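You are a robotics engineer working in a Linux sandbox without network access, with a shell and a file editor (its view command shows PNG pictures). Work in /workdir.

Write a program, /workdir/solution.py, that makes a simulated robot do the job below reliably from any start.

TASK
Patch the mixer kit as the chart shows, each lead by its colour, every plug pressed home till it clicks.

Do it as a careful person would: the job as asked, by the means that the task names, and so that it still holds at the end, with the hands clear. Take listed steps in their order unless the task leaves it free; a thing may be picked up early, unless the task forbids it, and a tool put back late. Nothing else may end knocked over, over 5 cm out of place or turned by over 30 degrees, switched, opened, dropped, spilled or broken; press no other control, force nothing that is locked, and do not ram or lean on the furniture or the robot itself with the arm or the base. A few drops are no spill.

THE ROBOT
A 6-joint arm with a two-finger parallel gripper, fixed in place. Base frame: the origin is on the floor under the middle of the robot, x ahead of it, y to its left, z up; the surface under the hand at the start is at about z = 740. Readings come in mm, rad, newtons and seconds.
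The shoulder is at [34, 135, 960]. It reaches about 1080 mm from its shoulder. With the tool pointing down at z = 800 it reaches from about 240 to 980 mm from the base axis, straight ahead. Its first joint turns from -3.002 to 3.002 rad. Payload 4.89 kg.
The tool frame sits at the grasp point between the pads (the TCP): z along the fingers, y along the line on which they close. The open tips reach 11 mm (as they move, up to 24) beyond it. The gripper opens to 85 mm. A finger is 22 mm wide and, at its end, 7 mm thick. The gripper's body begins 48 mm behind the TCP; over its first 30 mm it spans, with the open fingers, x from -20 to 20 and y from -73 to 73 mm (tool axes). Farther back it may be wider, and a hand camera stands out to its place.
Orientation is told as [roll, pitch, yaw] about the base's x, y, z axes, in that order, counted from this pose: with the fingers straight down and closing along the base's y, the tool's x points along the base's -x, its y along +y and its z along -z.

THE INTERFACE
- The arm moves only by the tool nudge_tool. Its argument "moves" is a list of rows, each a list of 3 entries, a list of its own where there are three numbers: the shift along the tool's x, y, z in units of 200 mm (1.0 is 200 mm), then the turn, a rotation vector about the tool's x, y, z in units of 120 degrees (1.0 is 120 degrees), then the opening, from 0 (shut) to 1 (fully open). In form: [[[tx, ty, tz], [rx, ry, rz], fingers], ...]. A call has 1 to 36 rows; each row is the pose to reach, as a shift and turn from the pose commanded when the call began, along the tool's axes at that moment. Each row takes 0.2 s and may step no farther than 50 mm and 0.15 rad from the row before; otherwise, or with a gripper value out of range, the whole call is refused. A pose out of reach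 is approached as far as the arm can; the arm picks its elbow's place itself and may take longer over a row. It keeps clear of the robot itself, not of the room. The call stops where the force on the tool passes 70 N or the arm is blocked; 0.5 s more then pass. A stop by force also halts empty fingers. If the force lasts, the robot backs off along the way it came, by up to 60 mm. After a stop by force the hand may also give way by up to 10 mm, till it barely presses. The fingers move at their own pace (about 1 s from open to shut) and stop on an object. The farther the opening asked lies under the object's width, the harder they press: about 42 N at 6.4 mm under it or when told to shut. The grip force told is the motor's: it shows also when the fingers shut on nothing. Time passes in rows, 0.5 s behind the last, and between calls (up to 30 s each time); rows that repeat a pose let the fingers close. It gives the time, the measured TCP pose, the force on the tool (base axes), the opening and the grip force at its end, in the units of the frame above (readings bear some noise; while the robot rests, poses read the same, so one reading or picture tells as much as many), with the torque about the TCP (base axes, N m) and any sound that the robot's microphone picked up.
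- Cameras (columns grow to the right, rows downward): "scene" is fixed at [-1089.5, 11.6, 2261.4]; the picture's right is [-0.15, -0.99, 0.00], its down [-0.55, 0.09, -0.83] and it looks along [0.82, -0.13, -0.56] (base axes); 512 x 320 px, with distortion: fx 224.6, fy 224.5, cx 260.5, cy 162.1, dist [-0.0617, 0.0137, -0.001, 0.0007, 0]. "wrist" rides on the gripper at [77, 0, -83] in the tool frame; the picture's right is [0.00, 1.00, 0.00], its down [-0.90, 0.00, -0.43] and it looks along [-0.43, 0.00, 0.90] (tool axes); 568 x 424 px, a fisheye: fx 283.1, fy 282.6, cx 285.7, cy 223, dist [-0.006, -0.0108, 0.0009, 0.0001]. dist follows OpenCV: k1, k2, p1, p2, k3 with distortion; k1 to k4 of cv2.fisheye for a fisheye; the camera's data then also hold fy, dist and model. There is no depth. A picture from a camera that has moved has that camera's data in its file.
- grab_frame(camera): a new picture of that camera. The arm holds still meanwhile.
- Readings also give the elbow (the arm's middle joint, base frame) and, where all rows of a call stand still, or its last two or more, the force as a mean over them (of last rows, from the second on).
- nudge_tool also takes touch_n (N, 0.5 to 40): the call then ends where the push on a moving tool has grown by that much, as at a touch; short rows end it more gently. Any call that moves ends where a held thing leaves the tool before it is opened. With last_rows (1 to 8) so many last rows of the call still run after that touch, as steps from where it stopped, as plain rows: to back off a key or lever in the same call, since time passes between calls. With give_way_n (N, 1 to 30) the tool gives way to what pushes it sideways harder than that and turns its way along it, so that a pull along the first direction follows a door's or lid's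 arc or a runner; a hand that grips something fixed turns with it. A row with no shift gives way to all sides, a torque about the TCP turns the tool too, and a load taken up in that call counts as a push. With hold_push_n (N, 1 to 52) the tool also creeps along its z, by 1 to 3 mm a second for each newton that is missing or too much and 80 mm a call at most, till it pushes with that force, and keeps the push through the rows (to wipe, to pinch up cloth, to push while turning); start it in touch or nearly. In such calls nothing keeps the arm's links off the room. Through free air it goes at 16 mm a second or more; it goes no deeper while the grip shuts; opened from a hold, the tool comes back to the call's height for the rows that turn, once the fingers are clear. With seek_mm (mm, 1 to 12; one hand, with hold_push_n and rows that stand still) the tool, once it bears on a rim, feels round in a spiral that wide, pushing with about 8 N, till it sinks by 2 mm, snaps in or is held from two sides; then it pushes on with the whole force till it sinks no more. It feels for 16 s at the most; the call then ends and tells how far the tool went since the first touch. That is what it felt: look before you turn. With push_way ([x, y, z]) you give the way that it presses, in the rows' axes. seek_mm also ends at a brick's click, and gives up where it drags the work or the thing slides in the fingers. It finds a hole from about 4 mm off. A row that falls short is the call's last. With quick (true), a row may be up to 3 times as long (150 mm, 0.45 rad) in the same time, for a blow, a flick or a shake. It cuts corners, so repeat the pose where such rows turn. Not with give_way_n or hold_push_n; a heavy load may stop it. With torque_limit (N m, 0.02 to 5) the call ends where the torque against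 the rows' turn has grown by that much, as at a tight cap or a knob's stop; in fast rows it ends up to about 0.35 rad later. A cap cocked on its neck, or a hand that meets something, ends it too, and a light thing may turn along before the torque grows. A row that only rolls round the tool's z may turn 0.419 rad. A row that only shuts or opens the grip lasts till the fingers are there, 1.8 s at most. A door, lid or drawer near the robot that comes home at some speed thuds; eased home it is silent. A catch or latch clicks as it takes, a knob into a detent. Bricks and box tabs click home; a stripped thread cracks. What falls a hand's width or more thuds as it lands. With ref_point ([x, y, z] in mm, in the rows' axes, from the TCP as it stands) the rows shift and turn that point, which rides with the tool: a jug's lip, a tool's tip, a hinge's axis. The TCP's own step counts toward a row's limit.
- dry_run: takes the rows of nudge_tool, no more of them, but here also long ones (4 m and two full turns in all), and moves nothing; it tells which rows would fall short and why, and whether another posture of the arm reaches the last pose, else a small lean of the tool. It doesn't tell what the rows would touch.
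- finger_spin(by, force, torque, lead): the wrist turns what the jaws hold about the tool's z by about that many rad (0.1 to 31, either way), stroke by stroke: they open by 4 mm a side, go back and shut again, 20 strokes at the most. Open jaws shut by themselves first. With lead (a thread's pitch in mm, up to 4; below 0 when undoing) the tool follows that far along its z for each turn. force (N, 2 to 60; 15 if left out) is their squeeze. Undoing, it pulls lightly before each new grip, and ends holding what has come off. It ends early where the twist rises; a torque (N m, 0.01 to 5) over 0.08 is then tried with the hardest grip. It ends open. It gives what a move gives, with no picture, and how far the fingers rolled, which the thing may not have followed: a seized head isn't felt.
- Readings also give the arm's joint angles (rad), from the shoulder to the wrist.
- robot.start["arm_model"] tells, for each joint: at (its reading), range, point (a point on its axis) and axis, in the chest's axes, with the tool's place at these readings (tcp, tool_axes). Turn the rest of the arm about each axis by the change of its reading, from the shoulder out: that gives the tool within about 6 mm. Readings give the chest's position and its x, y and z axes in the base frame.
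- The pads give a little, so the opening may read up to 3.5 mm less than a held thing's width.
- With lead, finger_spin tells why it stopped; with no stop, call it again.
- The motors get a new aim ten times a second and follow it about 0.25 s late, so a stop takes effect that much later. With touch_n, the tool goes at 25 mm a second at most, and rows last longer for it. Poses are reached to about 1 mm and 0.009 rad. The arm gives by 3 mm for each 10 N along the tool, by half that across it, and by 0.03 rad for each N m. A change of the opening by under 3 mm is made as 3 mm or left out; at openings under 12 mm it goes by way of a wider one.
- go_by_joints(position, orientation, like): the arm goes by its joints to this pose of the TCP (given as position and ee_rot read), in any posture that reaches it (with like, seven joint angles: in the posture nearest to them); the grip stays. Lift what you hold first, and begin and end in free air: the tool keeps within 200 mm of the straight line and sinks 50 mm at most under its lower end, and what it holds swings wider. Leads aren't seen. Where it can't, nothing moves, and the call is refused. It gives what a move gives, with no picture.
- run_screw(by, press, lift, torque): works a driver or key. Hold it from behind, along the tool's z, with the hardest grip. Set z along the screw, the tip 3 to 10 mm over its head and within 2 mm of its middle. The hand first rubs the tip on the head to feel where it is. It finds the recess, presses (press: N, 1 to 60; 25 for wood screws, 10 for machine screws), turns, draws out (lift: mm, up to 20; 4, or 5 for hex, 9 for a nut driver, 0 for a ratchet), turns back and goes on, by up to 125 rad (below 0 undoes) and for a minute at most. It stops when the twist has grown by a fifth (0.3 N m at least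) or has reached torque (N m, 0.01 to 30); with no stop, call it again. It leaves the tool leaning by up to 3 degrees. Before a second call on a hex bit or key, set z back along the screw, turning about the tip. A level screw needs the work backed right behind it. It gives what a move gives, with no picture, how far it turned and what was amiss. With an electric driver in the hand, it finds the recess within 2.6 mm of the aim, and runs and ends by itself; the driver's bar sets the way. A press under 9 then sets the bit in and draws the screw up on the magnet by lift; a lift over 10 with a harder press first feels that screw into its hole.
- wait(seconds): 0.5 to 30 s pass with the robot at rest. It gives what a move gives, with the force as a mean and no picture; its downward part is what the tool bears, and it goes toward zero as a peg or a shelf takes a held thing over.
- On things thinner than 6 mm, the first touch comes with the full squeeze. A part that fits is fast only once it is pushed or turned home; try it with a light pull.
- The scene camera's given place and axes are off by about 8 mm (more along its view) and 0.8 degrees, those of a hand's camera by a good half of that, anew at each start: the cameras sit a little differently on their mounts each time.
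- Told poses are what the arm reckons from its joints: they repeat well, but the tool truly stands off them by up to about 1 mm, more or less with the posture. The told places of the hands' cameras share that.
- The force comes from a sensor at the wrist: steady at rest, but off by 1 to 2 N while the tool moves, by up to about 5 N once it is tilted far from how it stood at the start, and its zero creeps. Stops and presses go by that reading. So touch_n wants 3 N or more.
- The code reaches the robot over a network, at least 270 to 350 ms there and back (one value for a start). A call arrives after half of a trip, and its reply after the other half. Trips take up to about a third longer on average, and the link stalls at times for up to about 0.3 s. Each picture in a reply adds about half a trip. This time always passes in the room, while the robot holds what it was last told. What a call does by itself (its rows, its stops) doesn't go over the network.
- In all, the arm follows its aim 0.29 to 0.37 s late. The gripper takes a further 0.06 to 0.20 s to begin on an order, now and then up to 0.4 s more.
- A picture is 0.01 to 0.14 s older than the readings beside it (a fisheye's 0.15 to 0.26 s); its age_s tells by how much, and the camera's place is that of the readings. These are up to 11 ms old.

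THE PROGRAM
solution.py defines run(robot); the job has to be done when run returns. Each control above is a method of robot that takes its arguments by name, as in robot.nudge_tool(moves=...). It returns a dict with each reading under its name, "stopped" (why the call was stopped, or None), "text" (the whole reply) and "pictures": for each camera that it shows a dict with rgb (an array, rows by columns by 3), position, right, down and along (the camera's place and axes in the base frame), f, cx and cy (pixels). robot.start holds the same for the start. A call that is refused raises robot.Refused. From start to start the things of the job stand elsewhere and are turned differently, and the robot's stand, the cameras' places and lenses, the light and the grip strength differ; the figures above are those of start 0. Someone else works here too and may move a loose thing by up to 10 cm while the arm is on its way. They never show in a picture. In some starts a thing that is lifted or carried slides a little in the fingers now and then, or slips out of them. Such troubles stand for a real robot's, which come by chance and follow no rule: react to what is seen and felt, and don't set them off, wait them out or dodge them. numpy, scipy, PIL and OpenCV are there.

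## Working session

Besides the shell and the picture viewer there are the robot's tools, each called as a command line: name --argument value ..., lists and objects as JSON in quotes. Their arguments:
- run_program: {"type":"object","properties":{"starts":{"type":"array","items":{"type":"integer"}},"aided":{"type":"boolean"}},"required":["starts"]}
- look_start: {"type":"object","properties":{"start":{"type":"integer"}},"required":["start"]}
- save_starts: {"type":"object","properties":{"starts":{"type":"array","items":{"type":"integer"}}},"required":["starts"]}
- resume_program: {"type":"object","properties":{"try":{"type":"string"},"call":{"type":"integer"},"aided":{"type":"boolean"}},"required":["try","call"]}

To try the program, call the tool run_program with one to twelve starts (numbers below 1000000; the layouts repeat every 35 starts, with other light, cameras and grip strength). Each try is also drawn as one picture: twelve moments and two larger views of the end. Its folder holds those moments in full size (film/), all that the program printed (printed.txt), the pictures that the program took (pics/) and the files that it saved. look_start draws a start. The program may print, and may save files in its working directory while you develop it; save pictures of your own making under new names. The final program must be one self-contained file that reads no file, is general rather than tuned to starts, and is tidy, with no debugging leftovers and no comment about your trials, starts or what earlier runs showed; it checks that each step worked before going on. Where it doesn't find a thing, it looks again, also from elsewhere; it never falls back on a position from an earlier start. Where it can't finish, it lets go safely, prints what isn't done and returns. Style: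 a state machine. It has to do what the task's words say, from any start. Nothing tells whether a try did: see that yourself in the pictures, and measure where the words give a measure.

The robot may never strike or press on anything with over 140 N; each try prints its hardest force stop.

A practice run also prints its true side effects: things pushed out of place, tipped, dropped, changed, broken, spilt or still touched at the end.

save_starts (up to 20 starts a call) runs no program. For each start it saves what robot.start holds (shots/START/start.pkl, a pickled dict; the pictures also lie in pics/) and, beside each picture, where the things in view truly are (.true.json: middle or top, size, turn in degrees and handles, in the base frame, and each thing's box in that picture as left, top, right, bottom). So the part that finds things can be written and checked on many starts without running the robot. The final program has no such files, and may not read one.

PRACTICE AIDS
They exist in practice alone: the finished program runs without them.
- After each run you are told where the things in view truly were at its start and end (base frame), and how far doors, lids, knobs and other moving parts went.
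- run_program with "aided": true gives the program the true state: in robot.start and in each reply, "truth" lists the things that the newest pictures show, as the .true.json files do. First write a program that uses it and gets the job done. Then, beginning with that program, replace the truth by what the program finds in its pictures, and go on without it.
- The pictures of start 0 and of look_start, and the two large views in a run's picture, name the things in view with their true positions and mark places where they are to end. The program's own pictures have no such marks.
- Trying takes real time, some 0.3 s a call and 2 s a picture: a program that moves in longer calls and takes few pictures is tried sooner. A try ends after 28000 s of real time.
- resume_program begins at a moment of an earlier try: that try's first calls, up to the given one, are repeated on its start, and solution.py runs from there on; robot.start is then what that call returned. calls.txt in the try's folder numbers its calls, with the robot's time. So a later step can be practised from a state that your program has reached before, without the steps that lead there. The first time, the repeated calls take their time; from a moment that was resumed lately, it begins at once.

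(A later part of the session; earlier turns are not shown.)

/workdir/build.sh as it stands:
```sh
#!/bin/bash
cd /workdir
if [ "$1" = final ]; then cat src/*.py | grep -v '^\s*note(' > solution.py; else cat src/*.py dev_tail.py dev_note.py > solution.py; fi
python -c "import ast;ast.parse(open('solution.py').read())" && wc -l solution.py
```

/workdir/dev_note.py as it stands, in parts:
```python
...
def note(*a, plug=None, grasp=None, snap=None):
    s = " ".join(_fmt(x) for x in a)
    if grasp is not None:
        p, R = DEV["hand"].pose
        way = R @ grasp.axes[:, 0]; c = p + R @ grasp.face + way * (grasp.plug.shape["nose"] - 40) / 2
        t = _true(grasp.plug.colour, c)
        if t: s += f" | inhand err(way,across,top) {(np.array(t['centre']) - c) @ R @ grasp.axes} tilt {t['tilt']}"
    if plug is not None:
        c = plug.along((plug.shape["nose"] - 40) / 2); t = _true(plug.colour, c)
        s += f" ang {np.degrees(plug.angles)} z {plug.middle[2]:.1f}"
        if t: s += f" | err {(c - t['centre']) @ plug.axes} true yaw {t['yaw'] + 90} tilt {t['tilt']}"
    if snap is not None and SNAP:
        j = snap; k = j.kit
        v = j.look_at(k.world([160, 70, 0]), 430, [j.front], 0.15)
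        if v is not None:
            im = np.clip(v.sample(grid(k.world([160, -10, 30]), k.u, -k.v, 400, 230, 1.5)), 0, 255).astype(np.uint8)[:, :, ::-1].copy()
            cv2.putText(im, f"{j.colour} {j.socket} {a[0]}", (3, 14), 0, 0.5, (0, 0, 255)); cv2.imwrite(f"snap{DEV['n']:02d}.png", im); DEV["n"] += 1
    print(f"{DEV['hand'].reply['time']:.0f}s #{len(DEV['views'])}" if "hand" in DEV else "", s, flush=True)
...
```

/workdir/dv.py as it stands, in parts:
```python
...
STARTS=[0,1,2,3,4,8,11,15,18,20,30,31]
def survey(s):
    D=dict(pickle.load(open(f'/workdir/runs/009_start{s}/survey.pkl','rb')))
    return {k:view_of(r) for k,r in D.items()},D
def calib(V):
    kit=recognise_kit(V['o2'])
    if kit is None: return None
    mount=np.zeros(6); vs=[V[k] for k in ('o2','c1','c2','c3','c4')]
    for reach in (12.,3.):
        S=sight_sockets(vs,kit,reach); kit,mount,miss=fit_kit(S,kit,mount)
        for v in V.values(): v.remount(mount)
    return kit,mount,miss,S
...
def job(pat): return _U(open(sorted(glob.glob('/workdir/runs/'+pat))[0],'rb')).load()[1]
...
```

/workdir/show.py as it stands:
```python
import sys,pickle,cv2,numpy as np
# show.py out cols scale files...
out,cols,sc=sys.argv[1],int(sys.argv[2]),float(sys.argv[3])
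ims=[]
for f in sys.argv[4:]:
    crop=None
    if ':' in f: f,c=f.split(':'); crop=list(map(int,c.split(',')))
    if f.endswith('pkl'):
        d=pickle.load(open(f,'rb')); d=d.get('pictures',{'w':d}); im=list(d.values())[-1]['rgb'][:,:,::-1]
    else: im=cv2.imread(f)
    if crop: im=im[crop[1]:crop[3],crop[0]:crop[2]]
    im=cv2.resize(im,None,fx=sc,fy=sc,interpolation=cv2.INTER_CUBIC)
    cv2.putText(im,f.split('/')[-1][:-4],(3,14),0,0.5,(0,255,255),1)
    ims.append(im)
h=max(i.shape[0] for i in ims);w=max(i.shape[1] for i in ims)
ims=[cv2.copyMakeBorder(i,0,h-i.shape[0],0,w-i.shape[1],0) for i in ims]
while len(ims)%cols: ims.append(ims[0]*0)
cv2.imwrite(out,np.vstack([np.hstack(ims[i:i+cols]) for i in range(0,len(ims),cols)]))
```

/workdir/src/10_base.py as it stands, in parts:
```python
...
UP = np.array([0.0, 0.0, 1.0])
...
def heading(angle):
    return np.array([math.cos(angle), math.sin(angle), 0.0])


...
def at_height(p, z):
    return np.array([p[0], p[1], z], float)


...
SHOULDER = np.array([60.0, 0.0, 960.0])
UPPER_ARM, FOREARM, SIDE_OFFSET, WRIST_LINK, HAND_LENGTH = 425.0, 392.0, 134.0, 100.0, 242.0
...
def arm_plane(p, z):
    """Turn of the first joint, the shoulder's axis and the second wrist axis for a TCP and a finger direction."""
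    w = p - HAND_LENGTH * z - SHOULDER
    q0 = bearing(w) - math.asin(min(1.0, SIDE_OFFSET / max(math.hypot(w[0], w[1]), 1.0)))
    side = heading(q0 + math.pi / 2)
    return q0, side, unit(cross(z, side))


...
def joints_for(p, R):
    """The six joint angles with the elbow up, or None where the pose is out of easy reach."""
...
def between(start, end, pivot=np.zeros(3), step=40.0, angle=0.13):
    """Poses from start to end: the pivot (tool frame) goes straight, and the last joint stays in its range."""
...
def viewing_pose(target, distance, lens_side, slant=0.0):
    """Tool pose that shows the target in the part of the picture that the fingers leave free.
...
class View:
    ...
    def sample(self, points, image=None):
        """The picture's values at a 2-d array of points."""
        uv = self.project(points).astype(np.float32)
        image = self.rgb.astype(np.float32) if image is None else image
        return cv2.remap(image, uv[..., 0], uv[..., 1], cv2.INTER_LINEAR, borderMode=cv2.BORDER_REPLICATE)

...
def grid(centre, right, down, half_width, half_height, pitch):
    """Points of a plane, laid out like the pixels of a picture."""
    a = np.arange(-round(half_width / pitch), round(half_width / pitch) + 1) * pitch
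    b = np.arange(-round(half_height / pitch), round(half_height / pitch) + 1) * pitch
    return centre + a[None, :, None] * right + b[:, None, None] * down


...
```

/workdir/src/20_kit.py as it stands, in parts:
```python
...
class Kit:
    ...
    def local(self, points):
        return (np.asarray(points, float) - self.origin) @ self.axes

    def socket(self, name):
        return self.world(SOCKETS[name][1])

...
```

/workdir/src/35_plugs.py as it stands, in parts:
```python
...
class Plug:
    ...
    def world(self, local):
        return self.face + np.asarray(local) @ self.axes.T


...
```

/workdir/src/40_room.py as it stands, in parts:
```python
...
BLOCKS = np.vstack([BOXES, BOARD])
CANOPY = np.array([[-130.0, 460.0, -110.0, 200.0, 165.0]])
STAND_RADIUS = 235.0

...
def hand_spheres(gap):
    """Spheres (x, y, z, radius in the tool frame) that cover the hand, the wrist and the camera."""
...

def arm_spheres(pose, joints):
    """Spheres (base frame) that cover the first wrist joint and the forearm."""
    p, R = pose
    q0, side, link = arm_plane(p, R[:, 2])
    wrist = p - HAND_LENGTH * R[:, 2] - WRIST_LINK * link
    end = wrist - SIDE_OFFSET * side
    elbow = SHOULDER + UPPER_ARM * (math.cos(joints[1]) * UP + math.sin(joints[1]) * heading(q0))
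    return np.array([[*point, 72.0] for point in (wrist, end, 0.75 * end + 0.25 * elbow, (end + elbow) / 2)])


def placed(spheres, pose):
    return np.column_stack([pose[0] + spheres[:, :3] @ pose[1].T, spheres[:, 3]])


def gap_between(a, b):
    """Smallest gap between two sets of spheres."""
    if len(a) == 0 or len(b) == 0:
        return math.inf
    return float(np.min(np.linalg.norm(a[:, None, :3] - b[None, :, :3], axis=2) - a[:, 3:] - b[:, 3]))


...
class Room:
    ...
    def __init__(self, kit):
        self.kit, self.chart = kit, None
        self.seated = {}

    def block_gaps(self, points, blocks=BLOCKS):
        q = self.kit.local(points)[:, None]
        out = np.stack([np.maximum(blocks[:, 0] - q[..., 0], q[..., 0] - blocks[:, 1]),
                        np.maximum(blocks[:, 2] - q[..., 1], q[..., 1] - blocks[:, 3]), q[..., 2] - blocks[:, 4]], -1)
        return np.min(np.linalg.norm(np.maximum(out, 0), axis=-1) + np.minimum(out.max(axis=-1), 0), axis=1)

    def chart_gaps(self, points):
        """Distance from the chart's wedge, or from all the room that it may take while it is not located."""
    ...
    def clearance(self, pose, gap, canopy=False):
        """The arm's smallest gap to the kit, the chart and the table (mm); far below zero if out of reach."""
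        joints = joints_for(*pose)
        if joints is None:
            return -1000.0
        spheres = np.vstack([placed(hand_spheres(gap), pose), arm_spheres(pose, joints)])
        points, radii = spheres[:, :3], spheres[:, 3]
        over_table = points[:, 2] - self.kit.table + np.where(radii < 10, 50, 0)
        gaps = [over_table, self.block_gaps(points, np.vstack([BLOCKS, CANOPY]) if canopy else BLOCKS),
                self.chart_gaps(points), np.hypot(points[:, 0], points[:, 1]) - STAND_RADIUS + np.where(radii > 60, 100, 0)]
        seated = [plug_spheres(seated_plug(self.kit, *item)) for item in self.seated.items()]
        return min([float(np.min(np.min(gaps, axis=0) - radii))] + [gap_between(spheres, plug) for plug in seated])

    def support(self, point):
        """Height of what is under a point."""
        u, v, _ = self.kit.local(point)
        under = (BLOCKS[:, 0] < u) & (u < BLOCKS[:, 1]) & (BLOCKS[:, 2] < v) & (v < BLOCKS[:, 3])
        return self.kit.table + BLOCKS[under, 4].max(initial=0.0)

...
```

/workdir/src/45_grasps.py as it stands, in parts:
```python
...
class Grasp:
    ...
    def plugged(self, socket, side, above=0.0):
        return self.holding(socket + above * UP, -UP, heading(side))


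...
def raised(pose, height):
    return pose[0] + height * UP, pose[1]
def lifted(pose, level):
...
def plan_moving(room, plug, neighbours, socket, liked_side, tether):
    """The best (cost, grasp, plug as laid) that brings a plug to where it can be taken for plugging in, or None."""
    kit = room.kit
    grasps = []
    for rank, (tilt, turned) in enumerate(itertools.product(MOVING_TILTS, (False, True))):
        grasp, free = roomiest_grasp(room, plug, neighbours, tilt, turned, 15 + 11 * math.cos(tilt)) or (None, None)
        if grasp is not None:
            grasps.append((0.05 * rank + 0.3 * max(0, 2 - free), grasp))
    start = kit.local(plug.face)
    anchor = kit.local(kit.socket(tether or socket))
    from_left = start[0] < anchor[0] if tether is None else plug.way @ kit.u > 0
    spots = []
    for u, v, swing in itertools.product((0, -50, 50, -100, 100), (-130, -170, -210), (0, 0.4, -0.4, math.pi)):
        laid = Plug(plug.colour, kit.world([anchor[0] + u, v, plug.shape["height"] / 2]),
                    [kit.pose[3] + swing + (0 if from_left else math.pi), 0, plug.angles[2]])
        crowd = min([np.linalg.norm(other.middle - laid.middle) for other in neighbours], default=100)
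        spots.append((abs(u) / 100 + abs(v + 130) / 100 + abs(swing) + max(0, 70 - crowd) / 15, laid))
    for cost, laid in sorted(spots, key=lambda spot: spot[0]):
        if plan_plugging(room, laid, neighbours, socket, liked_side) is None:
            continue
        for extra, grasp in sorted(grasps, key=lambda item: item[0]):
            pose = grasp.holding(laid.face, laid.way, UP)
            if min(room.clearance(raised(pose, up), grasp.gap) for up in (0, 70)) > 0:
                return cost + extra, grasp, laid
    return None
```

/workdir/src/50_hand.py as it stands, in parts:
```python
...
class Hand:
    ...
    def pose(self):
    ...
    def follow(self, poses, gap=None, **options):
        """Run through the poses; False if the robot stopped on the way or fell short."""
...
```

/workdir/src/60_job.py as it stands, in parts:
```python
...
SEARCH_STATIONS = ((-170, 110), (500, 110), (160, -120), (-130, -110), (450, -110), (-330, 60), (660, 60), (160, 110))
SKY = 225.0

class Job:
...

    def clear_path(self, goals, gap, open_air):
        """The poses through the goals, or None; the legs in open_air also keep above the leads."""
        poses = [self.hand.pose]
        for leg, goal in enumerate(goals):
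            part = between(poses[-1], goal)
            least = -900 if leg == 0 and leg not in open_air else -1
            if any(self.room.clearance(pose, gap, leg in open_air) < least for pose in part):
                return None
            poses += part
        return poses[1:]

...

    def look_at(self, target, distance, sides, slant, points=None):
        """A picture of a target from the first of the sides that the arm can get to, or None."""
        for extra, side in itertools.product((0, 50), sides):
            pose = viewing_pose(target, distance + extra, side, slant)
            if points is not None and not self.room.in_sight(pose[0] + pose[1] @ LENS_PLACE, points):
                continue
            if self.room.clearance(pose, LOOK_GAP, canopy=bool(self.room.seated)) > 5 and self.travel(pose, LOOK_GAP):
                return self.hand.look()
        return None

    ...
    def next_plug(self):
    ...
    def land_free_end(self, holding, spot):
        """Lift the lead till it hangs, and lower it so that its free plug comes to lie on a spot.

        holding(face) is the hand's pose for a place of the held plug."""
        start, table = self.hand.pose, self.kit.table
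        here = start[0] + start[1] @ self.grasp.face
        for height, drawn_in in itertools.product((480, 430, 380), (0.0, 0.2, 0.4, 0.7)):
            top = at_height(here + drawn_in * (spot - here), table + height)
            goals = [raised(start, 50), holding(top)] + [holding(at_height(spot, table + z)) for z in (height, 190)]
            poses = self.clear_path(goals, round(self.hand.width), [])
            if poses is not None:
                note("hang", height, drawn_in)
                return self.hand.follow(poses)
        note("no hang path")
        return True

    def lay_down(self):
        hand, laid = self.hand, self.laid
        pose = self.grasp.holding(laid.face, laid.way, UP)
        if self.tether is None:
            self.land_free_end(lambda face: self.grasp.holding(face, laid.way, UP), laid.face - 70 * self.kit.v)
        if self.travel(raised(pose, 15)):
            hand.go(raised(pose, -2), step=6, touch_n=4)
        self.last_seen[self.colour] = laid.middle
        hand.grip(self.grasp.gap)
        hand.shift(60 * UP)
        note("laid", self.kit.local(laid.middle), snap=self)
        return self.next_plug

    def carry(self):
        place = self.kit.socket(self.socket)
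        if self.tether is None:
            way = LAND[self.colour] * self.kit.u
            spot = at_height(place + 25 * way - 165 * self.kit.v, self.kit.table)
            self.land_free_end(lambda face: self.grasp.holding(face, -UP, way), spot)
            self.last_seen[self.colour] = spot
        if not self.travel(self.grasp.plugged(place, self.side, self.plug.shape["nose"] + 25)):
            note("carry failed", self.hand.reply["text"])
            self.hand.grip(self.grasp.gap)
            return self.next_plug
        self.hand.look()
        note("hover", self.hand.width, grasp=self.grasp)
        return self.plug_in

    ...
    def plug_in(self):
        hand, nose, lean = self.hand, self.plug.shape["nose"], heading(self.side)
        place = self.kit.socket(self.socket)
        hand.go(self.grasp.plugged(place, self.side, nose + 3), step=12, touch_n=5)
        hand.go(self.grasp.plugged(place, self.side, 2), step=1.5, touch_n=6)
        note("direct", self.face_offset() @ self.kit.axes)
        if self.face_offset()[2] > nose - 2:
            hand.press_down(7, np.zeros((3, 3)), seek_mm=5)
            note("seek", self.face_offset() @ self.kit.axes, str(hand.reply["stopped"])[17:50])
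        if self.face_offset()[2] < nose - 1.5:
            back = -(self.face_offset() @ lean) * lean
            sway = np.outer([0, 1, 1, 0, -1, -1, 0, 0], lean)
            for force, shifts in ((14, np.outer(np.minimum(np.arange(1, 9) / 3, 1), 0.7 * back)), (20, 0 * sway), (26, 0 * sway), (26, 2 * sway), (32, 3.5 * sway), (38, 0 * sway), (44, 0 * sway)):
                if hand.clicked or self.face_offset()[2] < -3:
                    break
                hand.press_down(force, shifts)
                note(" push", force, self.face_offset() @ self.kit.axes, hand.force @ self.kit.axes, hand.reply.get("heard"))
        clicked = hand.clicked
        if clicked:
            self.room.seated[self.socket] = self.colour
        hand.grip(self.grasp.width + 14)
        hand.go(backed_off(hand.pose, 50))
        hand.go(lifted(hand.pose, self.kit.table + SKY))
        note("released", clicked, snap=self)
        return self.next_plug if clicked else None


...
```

```bash
cd /workdir; head -32 runs/017_start0/printed.txt | cut -c1-150; python show.py v/a.png 3 0.9 runs/017_start30/snap*.png runs/017_start0/snap*.png
```

```text
19s #6 kit [415.9 495.  739.6   5.5] 0.14 36
23s #7 ===== red CAMERA A
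26s #8 search [-170.  110.    0.] [[-151.   43.] [-184.  102.]] [0.75 1.03]
34s #10 measured 0.86 2 ang [334.2   0.9   0. ] z 746.1 | err [-0.7 -0.4 -0.9] true yaw -26.0 tilt 89
34s #10 grasp 60.00 30.00 0.00
37s #11 pregrasp 0.95 [-0.  -0.6  0. ]
41s #11 gripped 14.00 42.10 ang [334.5   0.    0. ] z 746.6 | err [-0.5 -0.9 -0.4] true yaw -26.0 tilt 89
41s #11 no hang path
46s #12 hover 14.00 | inhand err(way,across,top) [-0.   0.1  0.4] tilt 1
51s #12 direct [0.1 0.6 4.9]
54s #12  push 14 [0.2 0.6 0.5] [-1.8 -4.8 10.8] snap
62s #13 released True
62s #13 ===== red IN 2
65s #14 search [  25. -165.    0.] [] []
70s #15 search [ 160. -120.    0.] [] []
74s #16 search [-130. -110.    0.] [] []
78s #17 search [160. 110.   0.] [[-65. 210.]] [20.00]
92s #19 measured 0.95 2 ang [386.9   8.6   0. ] z 748.1 | err [-0.6  0.4 -0.8] true yaw 28.0 tilt 82
92s #19 grasp 50.00 30.00 0.00
98s #20 pregrasp 0.95 [ 0.5 -1.2  0.1]
102s #20 gripped 0.00 31.30 ang [386.    7.1  -0. ] z 748.4 | err [-0.6 -0.4 -0.5] true yaw 28.0 tilt 82
106s #20 ===== red IN 2
114s #21 search [-64.9 209.6   0. ] [[-64. 207.]] [20.00]
127s #23 measured 0.97 2 ang [384.4   0.5  -0. ] z 746.3 | err [-0.6  0.7 -0.7] true yaw 23.0 tilt 90
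127s #23 grasp 30.00 30.00 None
134s #24 pregrasp 0.92 [-0.5 -1.3 -0.3]
138s #24 gripped 14.30 41.70 ang [383.5  -0.   -0. ] z 746.6 | err [-0.7  0.  -0.4] true yaw 23.0 tilt 90
152s #25 laid [ -14. -130.    7.]
152s #25 ===== red IN 2
155s #26 search [ -14. -130.    0.] [[  -7. -133.]] [1.44]
165s #28 measured 0.98 2 ang [632.9   5.8   0. ] z 747.8 | err [ 0.2 -0.1 -1.1] true yaw 266.0 tilt 84
165s #28 grasp 60.00 30.00 0.00
```

View /workdir/v/a.png

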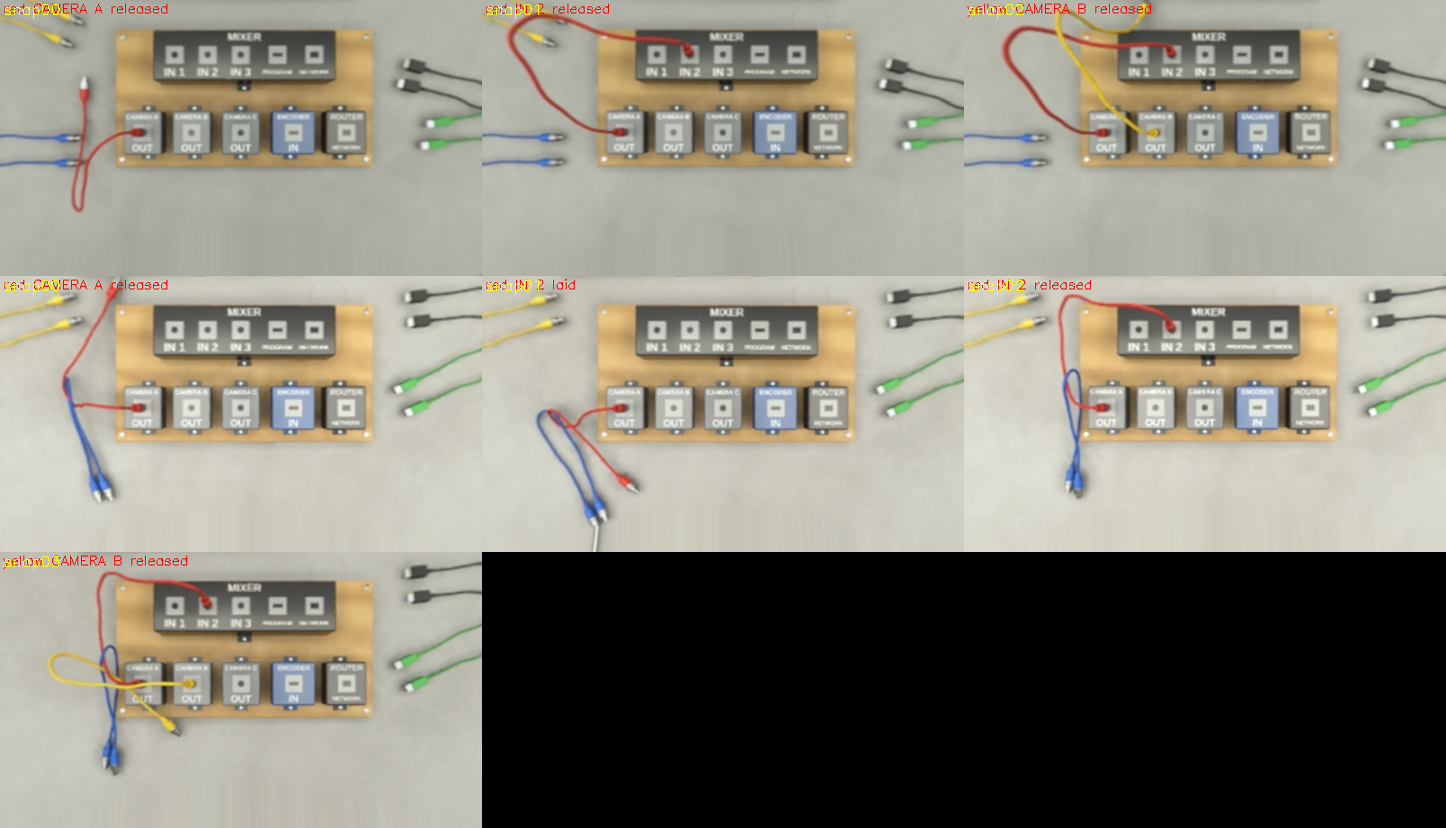

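```bash
cd /workdir && cat > t11.py <<'E'
from dv import *
ims=[]
for s in STARTS:
    V,D=survey(s); kit,mount,miss,S=calib(V)
    a=V['L'].sample(grid(kit.world([-230,50,3]),kit.u,-kit.v,170,170,1.3)); b=V['R'].sample(grid(kit.world([560,40,3]),kit.u,-kit.v,170,170,1.3))
    im=np.clip(np.hstack([a,b]),0,255).astype(np.uint8)[:,:,::-1].copy(); cv2.putText(im,str(s),(3,14),0,0.5,(0,0,255)); ims.append(im)
cv2.imwrite('v/a.png',np.vstack([np.hstack(ims[i:i+3]) for i in range(0,12,3)]))
E
python t11.py
```

```text
(no output)
```

View /workdir/v/a.png

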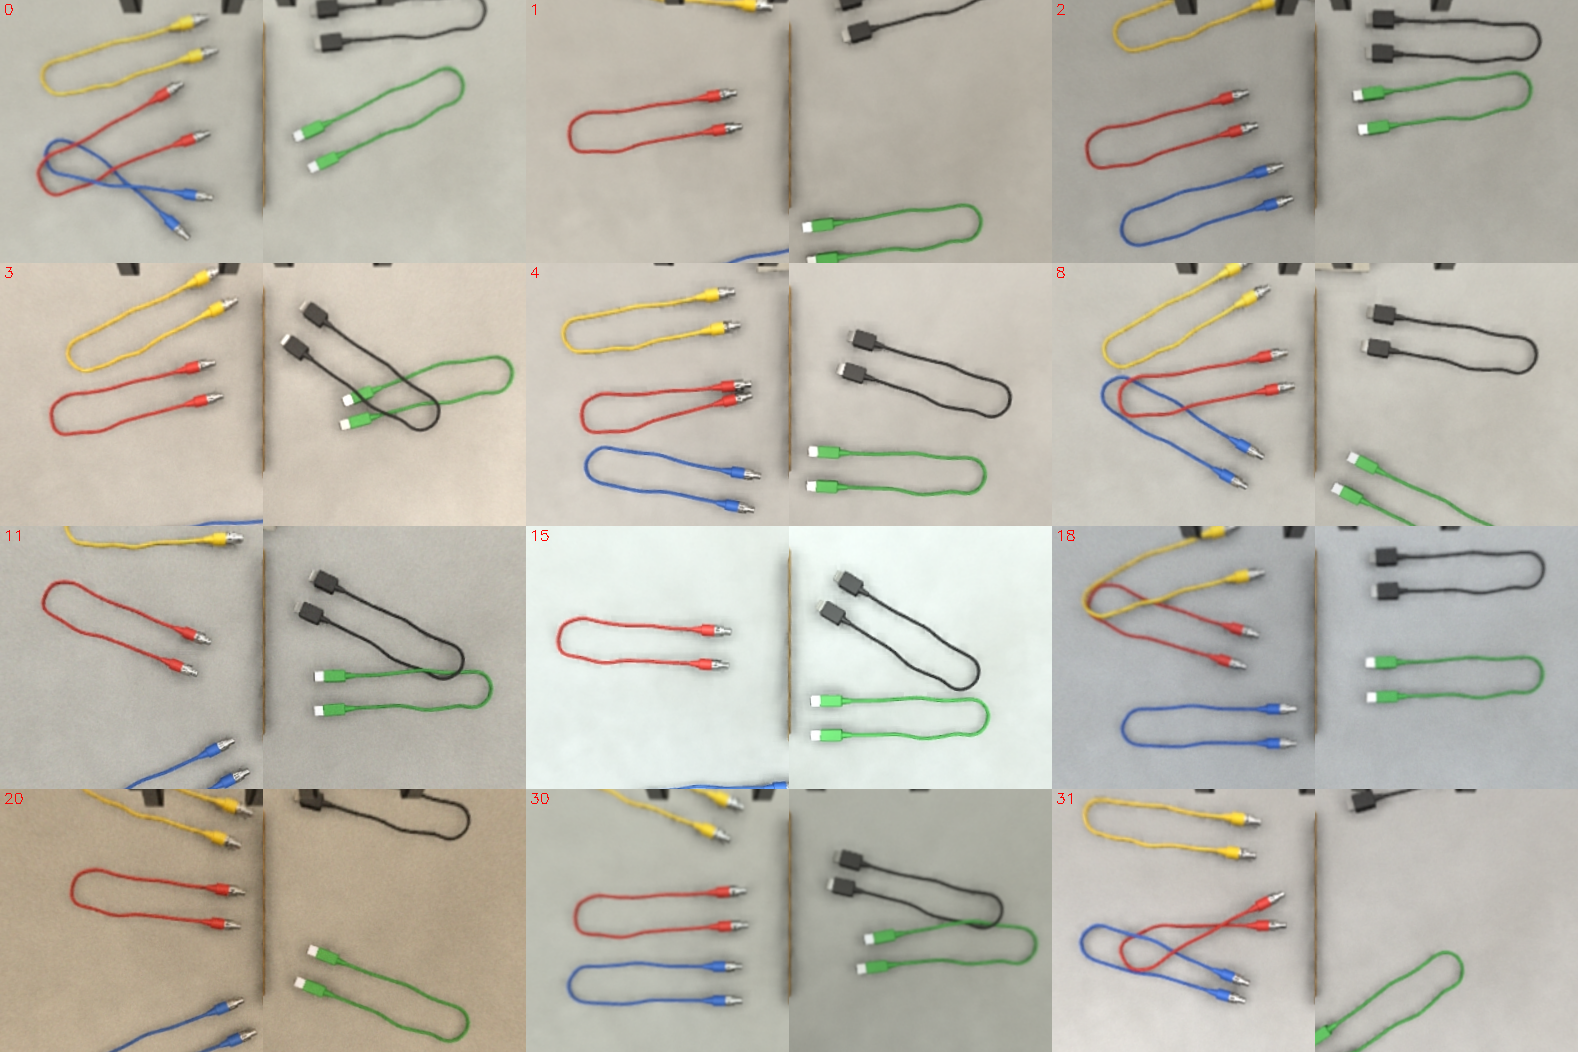

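```bash
cd /workdir && cat > t12.py <<'E'
from dv import *
for pat in ('017_start30/st*carry.pkl','017_start0/st*carry.pkl'):
    j=job(pat); k=j.kit; start=j.hand.pose; table=k.table
    here=start[0]+start[1]@j.grasp.face; way=k.u; spot=at_height(k.socket(j.socket)+25*way-165*k.v,table)
    holding=lambda f:j.grasp.holding(f,-UP,way)
    print(pat,spot)
    for height,d in ((480,0),(380,.2)):
        goals=[raised(start,50),holding(at_height(here+d*(spot-here),table+height))]+[holding(at_height(spot,table+z)) for z in (height,190,70)]
        P=start
        for g in goals:
            print(height,[round(j.room.clearance(q,14)) for q in between(P,g)]); P=g
    p,R=goals[-2]; q0,side,link=arm_plane(p,R[:,2]); w=p-HAND_LENGTH*R[:,2]-WRIST_LINK*link-SHOULDER; print(w@heading(q0),w[2])
fs=sorted(glob.glob('runs/017_start30/st*next_plug.pkl')); j=job(fs[-1][5:]); print(j.hand.reply['text'][:600], j.kit.local(j.hand.pose[0]), joints_for(*j.hand.pose))
E
python t12.py
```

```text
017_start30/st*carry.pkl [380.3   80.04 740.6 ]
480 [41, 66]
480 [102, 130, 151, 176, 177, 156, 138, 121, 108, 97, 89, 83, 81]
480 [47, 14, -18, -49, -79, -106, -131]
480 [-136, -139, -141, -142, -142, -140, -136, -129]
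480 [-118, -101, -78]
380 [41, 66]
380 [95, 116, 129, 145, 164, 142, 118, 97, 78, 62, 48, 37, 29]
380 [-2, -32, -62, -91, -118, -141]
380 [-142, -142, -140, -136, -129]
380 [-118, -101, -78]
201.64571363799664 242.23954011630485
017_start0/st*carry.pkl [317.45 360.2  739.6 ]
480 [40, 65]
480 [101, 137, 157, 181, 205, 193, 183, 177, 173, 173, 177, 183, 193]
480 [159, 127, 96, 67, 38, 11, -14]
480 [-18, -20, -21, -20, -17, -12, -6, 3]
480 [16, 32, 51]
380 [40, 65]
380 [94, 122, 135, 150, 168, 178, 165, 153, 145, 139, 137, 137, 140]
380 [111, 83, 56, 29, 3, -21]
380 [-20, -18, -13, -6, 3]
380 [16, 32, 51]
324.24093606798823 234.4068591275352
time: 238.1
position: [415.3, 52.9, 829.5]
ee_rot: [-0.002, -0.522, -1.571]
wrist_force: [-0.6, 0.3, 0.0]
ft_torque: [-0.03, -0.07, 0.04]
finger_gap: 30.0
grasp_force: 0.2
joint angles: [0.108, 0.159, 0.0, 2.431, 2.525, 2.089, 1.698]
elbow: [126.1, 14.0, 1380.0]
joints allow a turn about the tool's z of: [1.222, -4.712]
chest position: [-0.2, 0.1, 960.1]
chest axes: [[1.0, 0.0, 0.0001], [0.0, 1.0, 0.0], [-0.0001, 0.0, 1.0]] [  52.22 -130.06   88.9 ] [0.11 0.16 2.43 2.53 2.09 1.7 ]
```

```bash
cd /workdir && python - <<'E'
s=open('src/40_room.py').read()
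s=s.replace("CANOPY = np.array([[-130.0, 460.0, -110.0, 200.0, 165.0]])\nSTAND_RADIUS = 235.0","CANOPY = np.array([[-100.0, 460.0, -70.0, 200.0, 190.0]])\nSTAND_RADIUS, STAND_TOP = 235.0, 815.0")
a=s.index('def arm_spheres'); b=s.index('def placed')
s=s[:a]+'''def arm_spheres(pose, joints):
    """Spheres (base frame) that cover the first wrist joint and the forearm, and those of the shoulder and upper arm."""
    p, R = pose
    q0, side, link = arm_plane(p, R[:, 2])
    wrist = p - HAND_LENGTH * R[:, 2] - WRIST_LINK * link
    end = wrist - SIDE_OFFSET * side
    upper = UPPER_ARM * (math.cos(joints[1]) * UP + math.sin(joints[1]) * heading(q0))
    outer = [wrist] + [end + t * (SHOULDER + upper - end) for t in (0, 0.25, 0.5)]
    inner = [SHOULDER, SHOULDER - 100 * UP] + [SHOULDER + SIDE_OFFSET * side + t * upper for t in np.linspace(0, 1, 6)]
    return [np.array([[*point, 72.0] for point in points]) for points in (outer, inner)]


'''+s[b:]
a=s.index('        spheres = np.vstack([placed('); b=s.index('    def support')
s=s[:a]+'''        hand, (forearm, upper_arm) = placed(hand_spheres(gap), pose), arm_spheres(pose, joints)
        spheres = np.vstack([hand, forearm])
        points, radii = spheres[:, :3], spheres[:, 3]
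        gaps = [points[:, 2] - self.kit.table + np.where(radii < 10, 2.0, 0), self.chart_gaps(points),
                self.block_gaps(points, np.vstack([BLOCKS, CANOPY]) if canopy else BLOCKS),
                np.maximum(np.hypot(points[:, 0], points[:, 1]) - STAND_RADIUS, points[:, 2] - STAND_TOP)]
        return min(float(np.min(gaps - radii)), gap_between(hand, upper_arm), gap_between(spheres, self.seated_spheres))

    def seat(self, socket, colour):
        """Note a plug that stands in a socket; the stiff start of its cable counts with it."""
        self.seated[socket] = colour
        place = self.kit.socket(socket)
        column = [[*(place + z * UP), r] for z, r in ((8, 10), (21, 10), (35, 6), (44, 4))]
        self.seated_spheres = np.vstack([self.seated_spheres, column])

'''+s[b:]
s=s.replace("        self.seated = {}\n","        self.seated, self.seated_spheres = {}, np.zeros((0, 4))\n")
open('src/40_room.py','w').write(s)

s=open('src/60_job.py').read()
s=s.replace("            self.room.seated[self.socket] = self.colour\n","            self.room.seat(self.socket, self.colour)\n")
a=s.index('    def clear_path'); b=s.index('    def look_at')
s=s[:a]+'''    def clear_path(self, goals, open_air=()):
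        """The poses through the goals, or None; the legs in open_air also keep above the leads."""
        poses, gap = [self.hand.pose], round(max(self.hand.width, self.hand.gap))
        least = min(-1.0, self.room.clearance(poses[0], gap) - 2)
        for leg, goal in enumerate(goals):
            part = between(poses[-1], goal)
            canopy = leg in open_air and bool(self.room.seated)
            if any(self.room.clearance(pose, gap, canopy) < (-1.0 if leg else least) for pose in part):
                return None
            poses += part
        return poses[1:]

    def travel(self, goal, gap=None, sky=SKY):
        """Go to a pose through free air: straight if that is clear, else up, across and down."""
        start, sky = self.hand.pose, self.kit.table + sky
        home = viewing_pose(self.kit.world([160, -40, 0]), 400, self.front)
        ways = [([lifted(start, sky), lifted(goal, sky), goal], [1]),
                ([raised(start, 60), lifted(goal, sky), goal], [1]), ([lifted(start, sky), raised(goal, 60), goal], [1]),
                ([lifted(start, sky), home, lifted(goal, sky), goal], [1, 2]),
                ([raised(start, 60), home, raised(goal, 60), goal], []), ([home, raised(goal, 60), goal], [])]
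        if start[0][2] > self.kit.table + 75:
            ways.insert(0, ([goal], [0]) if goal[0][2] > self.kit.table + 75 else ([raised(goal, 45), goal], [0]))
        self.hand.gap = self.hand.gap if gap is None else gap
        for goals, open_air in ways:
            poses = self.clear_path(goals, open_air)
            if poses is not None:
                return self.hand.follow(poses)
        return False

'''+s[b:]
s=s.replace("SKY = 225.0","SKY = 235.0")
s=s.replace("for z in (height, 190)]","for z in (height, 72)]").replace("poses = self.clear_path(goals, round(self.hand.width), [])","poses = self.clear_path(goals)")
s=s.replace("25 * way - 165 * self.kit.v","25 * way - 185 * self.kit.v")
s=s.replace('''        if not self.travel(self.grasp.plugged(place, self.side, self.plug.shape["nose"] + 25)):
''','''        hover = self.grasp.plugged(place, self.side, self.plug.shape["nose"] + 25)
        low_way = self.clear_path([hover]) if self.tether is None else None
        if not (self.hand.follow(low_way) if low_way else self.travel(hover)):
''')
s=s.replace('''        if self.travel(raised(pose, 15)):
''','''        low_way = self.clear_path([raised(pose, 15)]) if self.tether is None else None
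        if hand.follow(low_way) if low_way else self.travel(raised(pose, 15)):
''')
s=s.replace("    from_left","    from_left")
open('src/60_job.py','w').write(s)
s=open('src/45_grasps.py').read()
s=s.replace("    from_left = start[0] < anchor[0] if tether is None else plug.way @ kit.u > 0\n","    from_left = start[0] < anchor[0] if tether is None else LAND[plug.colour] > 0\n")
s=s.replace("(-130, -170, -210)","(-170, -130, -210)").replace("abs(v + 130)","abs(v + (170 if tether else 130))")
open('src/45_grasps.py','w').write(s)
s=open('dev_note.py').read()
s=s.replace("k.world([160, 70, 0]), 430, [j.front], 0.15","k.world([160, 70, 0]), 470, [j.front], 0.15").replace("k.world([160, -10, 30]), k.u, -k.v, 400, 230, 1.5","k.world([160, 0, 30]), k.u, -k.v, 440, 290, 2.0")
open('dev_note.py','w').write(s)
E
cat > dev_tail.py <<'E'


ORDER = ["green", "black", "yellow", "red", "blue"]
LAND = {"red": -1, "yellow": -1, "blue": -1, "green": -1, "black": -1}
LIKED = {"CAMERA A": 180, "CAMERA B": 180, "CAMERA C": -90, "ENCODER": -90, "ROUTER": -90,
         "IN 1": 180, "IN 2": 180, "IN 3": 180, "PROGRAM": -90, "NETWORK": -90}
RESUME = None
KEEP = ("next_plug", "carry", "plug_in", "lay_down")
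HOOKS = {}
E
cat >> dev_note.py <<'E'
        print("\n" * 1500 + "END", len(job.room.seated) if job.room else None)
E
./build.sh
```

```text
1325 solution.py
```

run_program --starts '[30,0]' --aided true

```text
start 30: the program ran to its end; ended at 211 s after 101 calls; force stops 0; side effects: none; picture: runs/018_start30/film.png
truly, at the start (base frame, mm): red lead middle [603.0, 361.0, 743.0]; red plug middle [587.0, 244.0, 747.0], turned -177.0 degrees; red plug middle [631.0, 246.0, 747.0], turned -177.0 degrees; yellow lead middle [774.0, 363.0, 743.0]; yellow plug middle [707.0, 265.0, 747.0], turned 157.0 degrees; yellow plug middle [748.0, 247.0, 747.0], turned 156.0 degrees; blue lead middle [513.0, 368.0, 743.0]; blue plug middle [491.0, 251.0, 747.0], turned 180.0 degrees; blue plug middle [535.0, 251.0, 747.0], turned 180.0 degrees; black lead middle [614.0, -473.0, 744.0]; black plug middle [626.0, -356.0, 746.0], turned -13.0 degrees; black plug middle [661.0, -365.0, 746.0], turned -16.0 degrees; green lead middle [553.0, -518.0, 744.0]; green plug middle [524.0, -396.0, 746.0], turned 7.0 degrees; green plug middle [563.0, -406.0, 747.0], turned 10.0 degrees
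truly, at the end (base frame, mm): red lead middle [603.0, 361.0, 743.0]; red plug middle [587.0, 244.0, 747.0], turned -177.0 degrees; red plug middle [631.0, 246.0, 747.0], turned -177.0 degrees; yellow lead middle [774.0, 363.0, 743.0]; yellow plug middle [707.0, 265.0, 747.0], turned 157.0 degrees; yellow plug middle [748.0, 247.0, 747.0], turned 156.0 degrees; blue lead middle [513.0, 368.0, 743.0]; blue plug middle [491.0, 251.0, 747.0], turned 180.0 degrees; blue plug middle [535.0, 251.0, 747.0], turned 180.0 degrees; black lead middle [554.0, -229.0, 827.0]; black plug middle [428.0, -210.0, 751.0], turned 70.0 degrees; black plug middle [546.0, -141.0, 802.0], turned 90.0 degrees; green lead middle [633.0, -260.0, 851.0]; green plug middle [545.0, -226.0, 794.0], turned 90.0 degrees; green plug middle [668.0, -170.0, 806.0], turned 90.0 degrees; patch chart middle [889.0, -56.0, 873.0], turned -91.0 degrees
444. 133.]] [20.05]
136s #25 measured 0.58 2 ang [324.3  11.7  -6.1] z 747.5 | err [ 1.5  1.  -0.8] true yaw -37.0 tilt 80
136s #25 grasp 30.00 36.00 None
140s #26 pregrasp 0.60 [ 0.8 -2.   0. ]
142s #26 touched [0.  0.  9.1]
145s #26 gripped 19.90 39.00 ang [323.5  10.3   3.4] z 748.1 | err [ 1.7  0.4 -0.4] true yaw -37.0 tilt 80
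145s #26 hang 480 0.40
166s #27 laid [ 260. -130.    6.]
166s #27 ===== black ENCODER
168s #28 search [ 260. -130.    0.] [[ 287. -318.] [ 261. -132.]] [1.64 0.68]
177s #30 measured 0.86 2 ang [444.2   8.5  -1.9] z 746.9 | err [-1.2 -0.1 -1. ] true yaw 84.0 tilt 82
177s #30 grasp 60.00 36.00 -90.00
183s #31 pregrasp 0.68 [ 0.1 -0.4 -0.1]
187s #31 gripped 19.90 39.00 ang [444.2   9.6   0.5] z 746.8 | err [-1.3 -0.1 -1.1] true yaw 84.0 tilt 82
187s #31 no hang path
192s #32 hover 19.90 | inhand err(way,across,top) [ 1.1 -1.   1. ] tilt 2
196s #32 direct [-0.2 -0.5 10.1]
203s #32 seek [1.  2.3 7.7]  it sank and bears again, or is h
210s #33 released False




























































































































































































































































































































































































































































































































































































































































































































































































































































































































































































































































































































































































































































































































































































































































































































































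END 2

start 0: the program ran to its end; ended at 146 s after 65 calls; force stops 1, the hardest at 70 N; side effects: none; picture: runs/018_start0/film.png
truly, at the start (base frame, mm): red lead middle [237.0, 703.0, 745.0]; red plug middle [338.0, 632.0, 747.0], turned -116.0 degrees; red plug middle [356.0, 697.0, 747.0], turned -105.0 degrees; yellow lead middle [329.0, 778.0, 743.0]; yellow plug middle [420.0, 702.0, 747.0], turned -119.0 degrees; yellow plug middle [442.0, 740.0, 747.0], turned -119.0 degrees; blue lead middle [226.0, 679.0, 746.0]; blue plug middle [244.0, 569.0, 748.0], turned 2.0 degrees; blue plug middle [288.0, 579.0, 747.0], turned 36.0 degrees; black lead middle [968.0, 210.0, 743.0]; black plug middle [863.0, 265.0, 746.0], turned 52.0 degrees; black plug middle [891.0, 299.0, 746.0], turned 52.0 degrees; green lead middle [869.0, 142.0, 743.0]; green plug middle [750.0, 162.0, 746.0], turned 70.0 degrees; green plug middle [765.0, 203.0, 746.0], turned 70.0 degrees
truly, at the end (base frame, mm): red lead middle [237.0, 703.0, 745.0]; red plug middle [338.0, 632.0, 747.0], turned -116.0 degrees; red plug middle [356.0, 697.0, 747.0], turned -105.0 degrees; yellow lead middle [329.0, 778.0, 743.0]; yellow plug middle [420.0, 702.0, 747.0], turned -119.0 degrees; yellow plug middle [442.0, 740.0, 747.0], turned -119.0 degrees; blue lead middle [226.0, 679.0, 746.0]; blue plug middle [244.0, 569.0, 748.0], turned 2.0 degrees; blue plug middle [288.0, 579.0, 747.0], turned 36.0 degrees; black lead middle [968.0, 210.0, 743.0]; black plug middle [863.0, 265.0, 746.0], turned 52.0 degrees; black plug middle [891.0, 299.0, 746.0], turned 52.0 degrees; green lead middle [657.0, 278.0, 804.0]; green plug middle [651.0, 261.0, 794.0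], turned 134.0 degrees; green plug middle [677.0, 368.0, 798.0], turned -127.0 degrees; patch chart middle [715.0, 683.0, 873.0], turned -42.0 degrees
sh 20 [-0.1  0.7  0.8] [ 1.7 -0.1 16.3] snap
75s #14 released True
75s #14 ===== green NETWORK
78s #15 search [ 307. -185.    0.] [[ 275. -195.]] [1.67]
84s #17 measured 0.98 2 ang [552.7  -0.2   0.5] z 745.7 | err [ 0.1 -0.2 -0.3] true yaw 13.0 tilt 90
84s #17 grasp 60.00 31.00 -90.00
90s #18 pregrasp 0.91 [-0.5 -0.4 -0.1]
94s #18 gripped 14.80 42.10 ang [552.5  -0.   -2.6] z 745.9 | err [ 0.3 -0.  -0.1] true yaw 13.0 tilt 90
100s #19 hover 15.10 | inhand err(way,across,top) [-0.6  0.  -2.1] tilt 21
104s #19 direct [ 0.1  0.3 12. ]
122s #19 seek [-5.7  0.2  9.7] 
124s #19  push 14 [-5.8  0.5  9.8] [ 1.1 -5.7 13.8] None
127s #19  push 20 [-5.8  1.4  9. ] [ 1.3 -3.8 18.7] None
129s #19  push 26 [-5.8  3.   8.1] [ 0.3 -1.6 24.6] None
132s #19  push 26 [-5.8  3.7  7.4] [ 1.1  2.5 23.7] None
134s #19  push 32 [-5.9  5.1  6.1] [ 1.   5.  30.8] None
137s #19  push 38 [-5.9  5.9  5.5] [ 0.3  4.3 36.2] None
138s #19  push 44 [-6.2  6.  -4.8] [-0.1  8.9 36.7] None
146s #20 released False






































































































































































































































































































































































































































































































































































































































































































































































































































































































































































































































































































































































































































































































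





















































































































































































































































END 1
```

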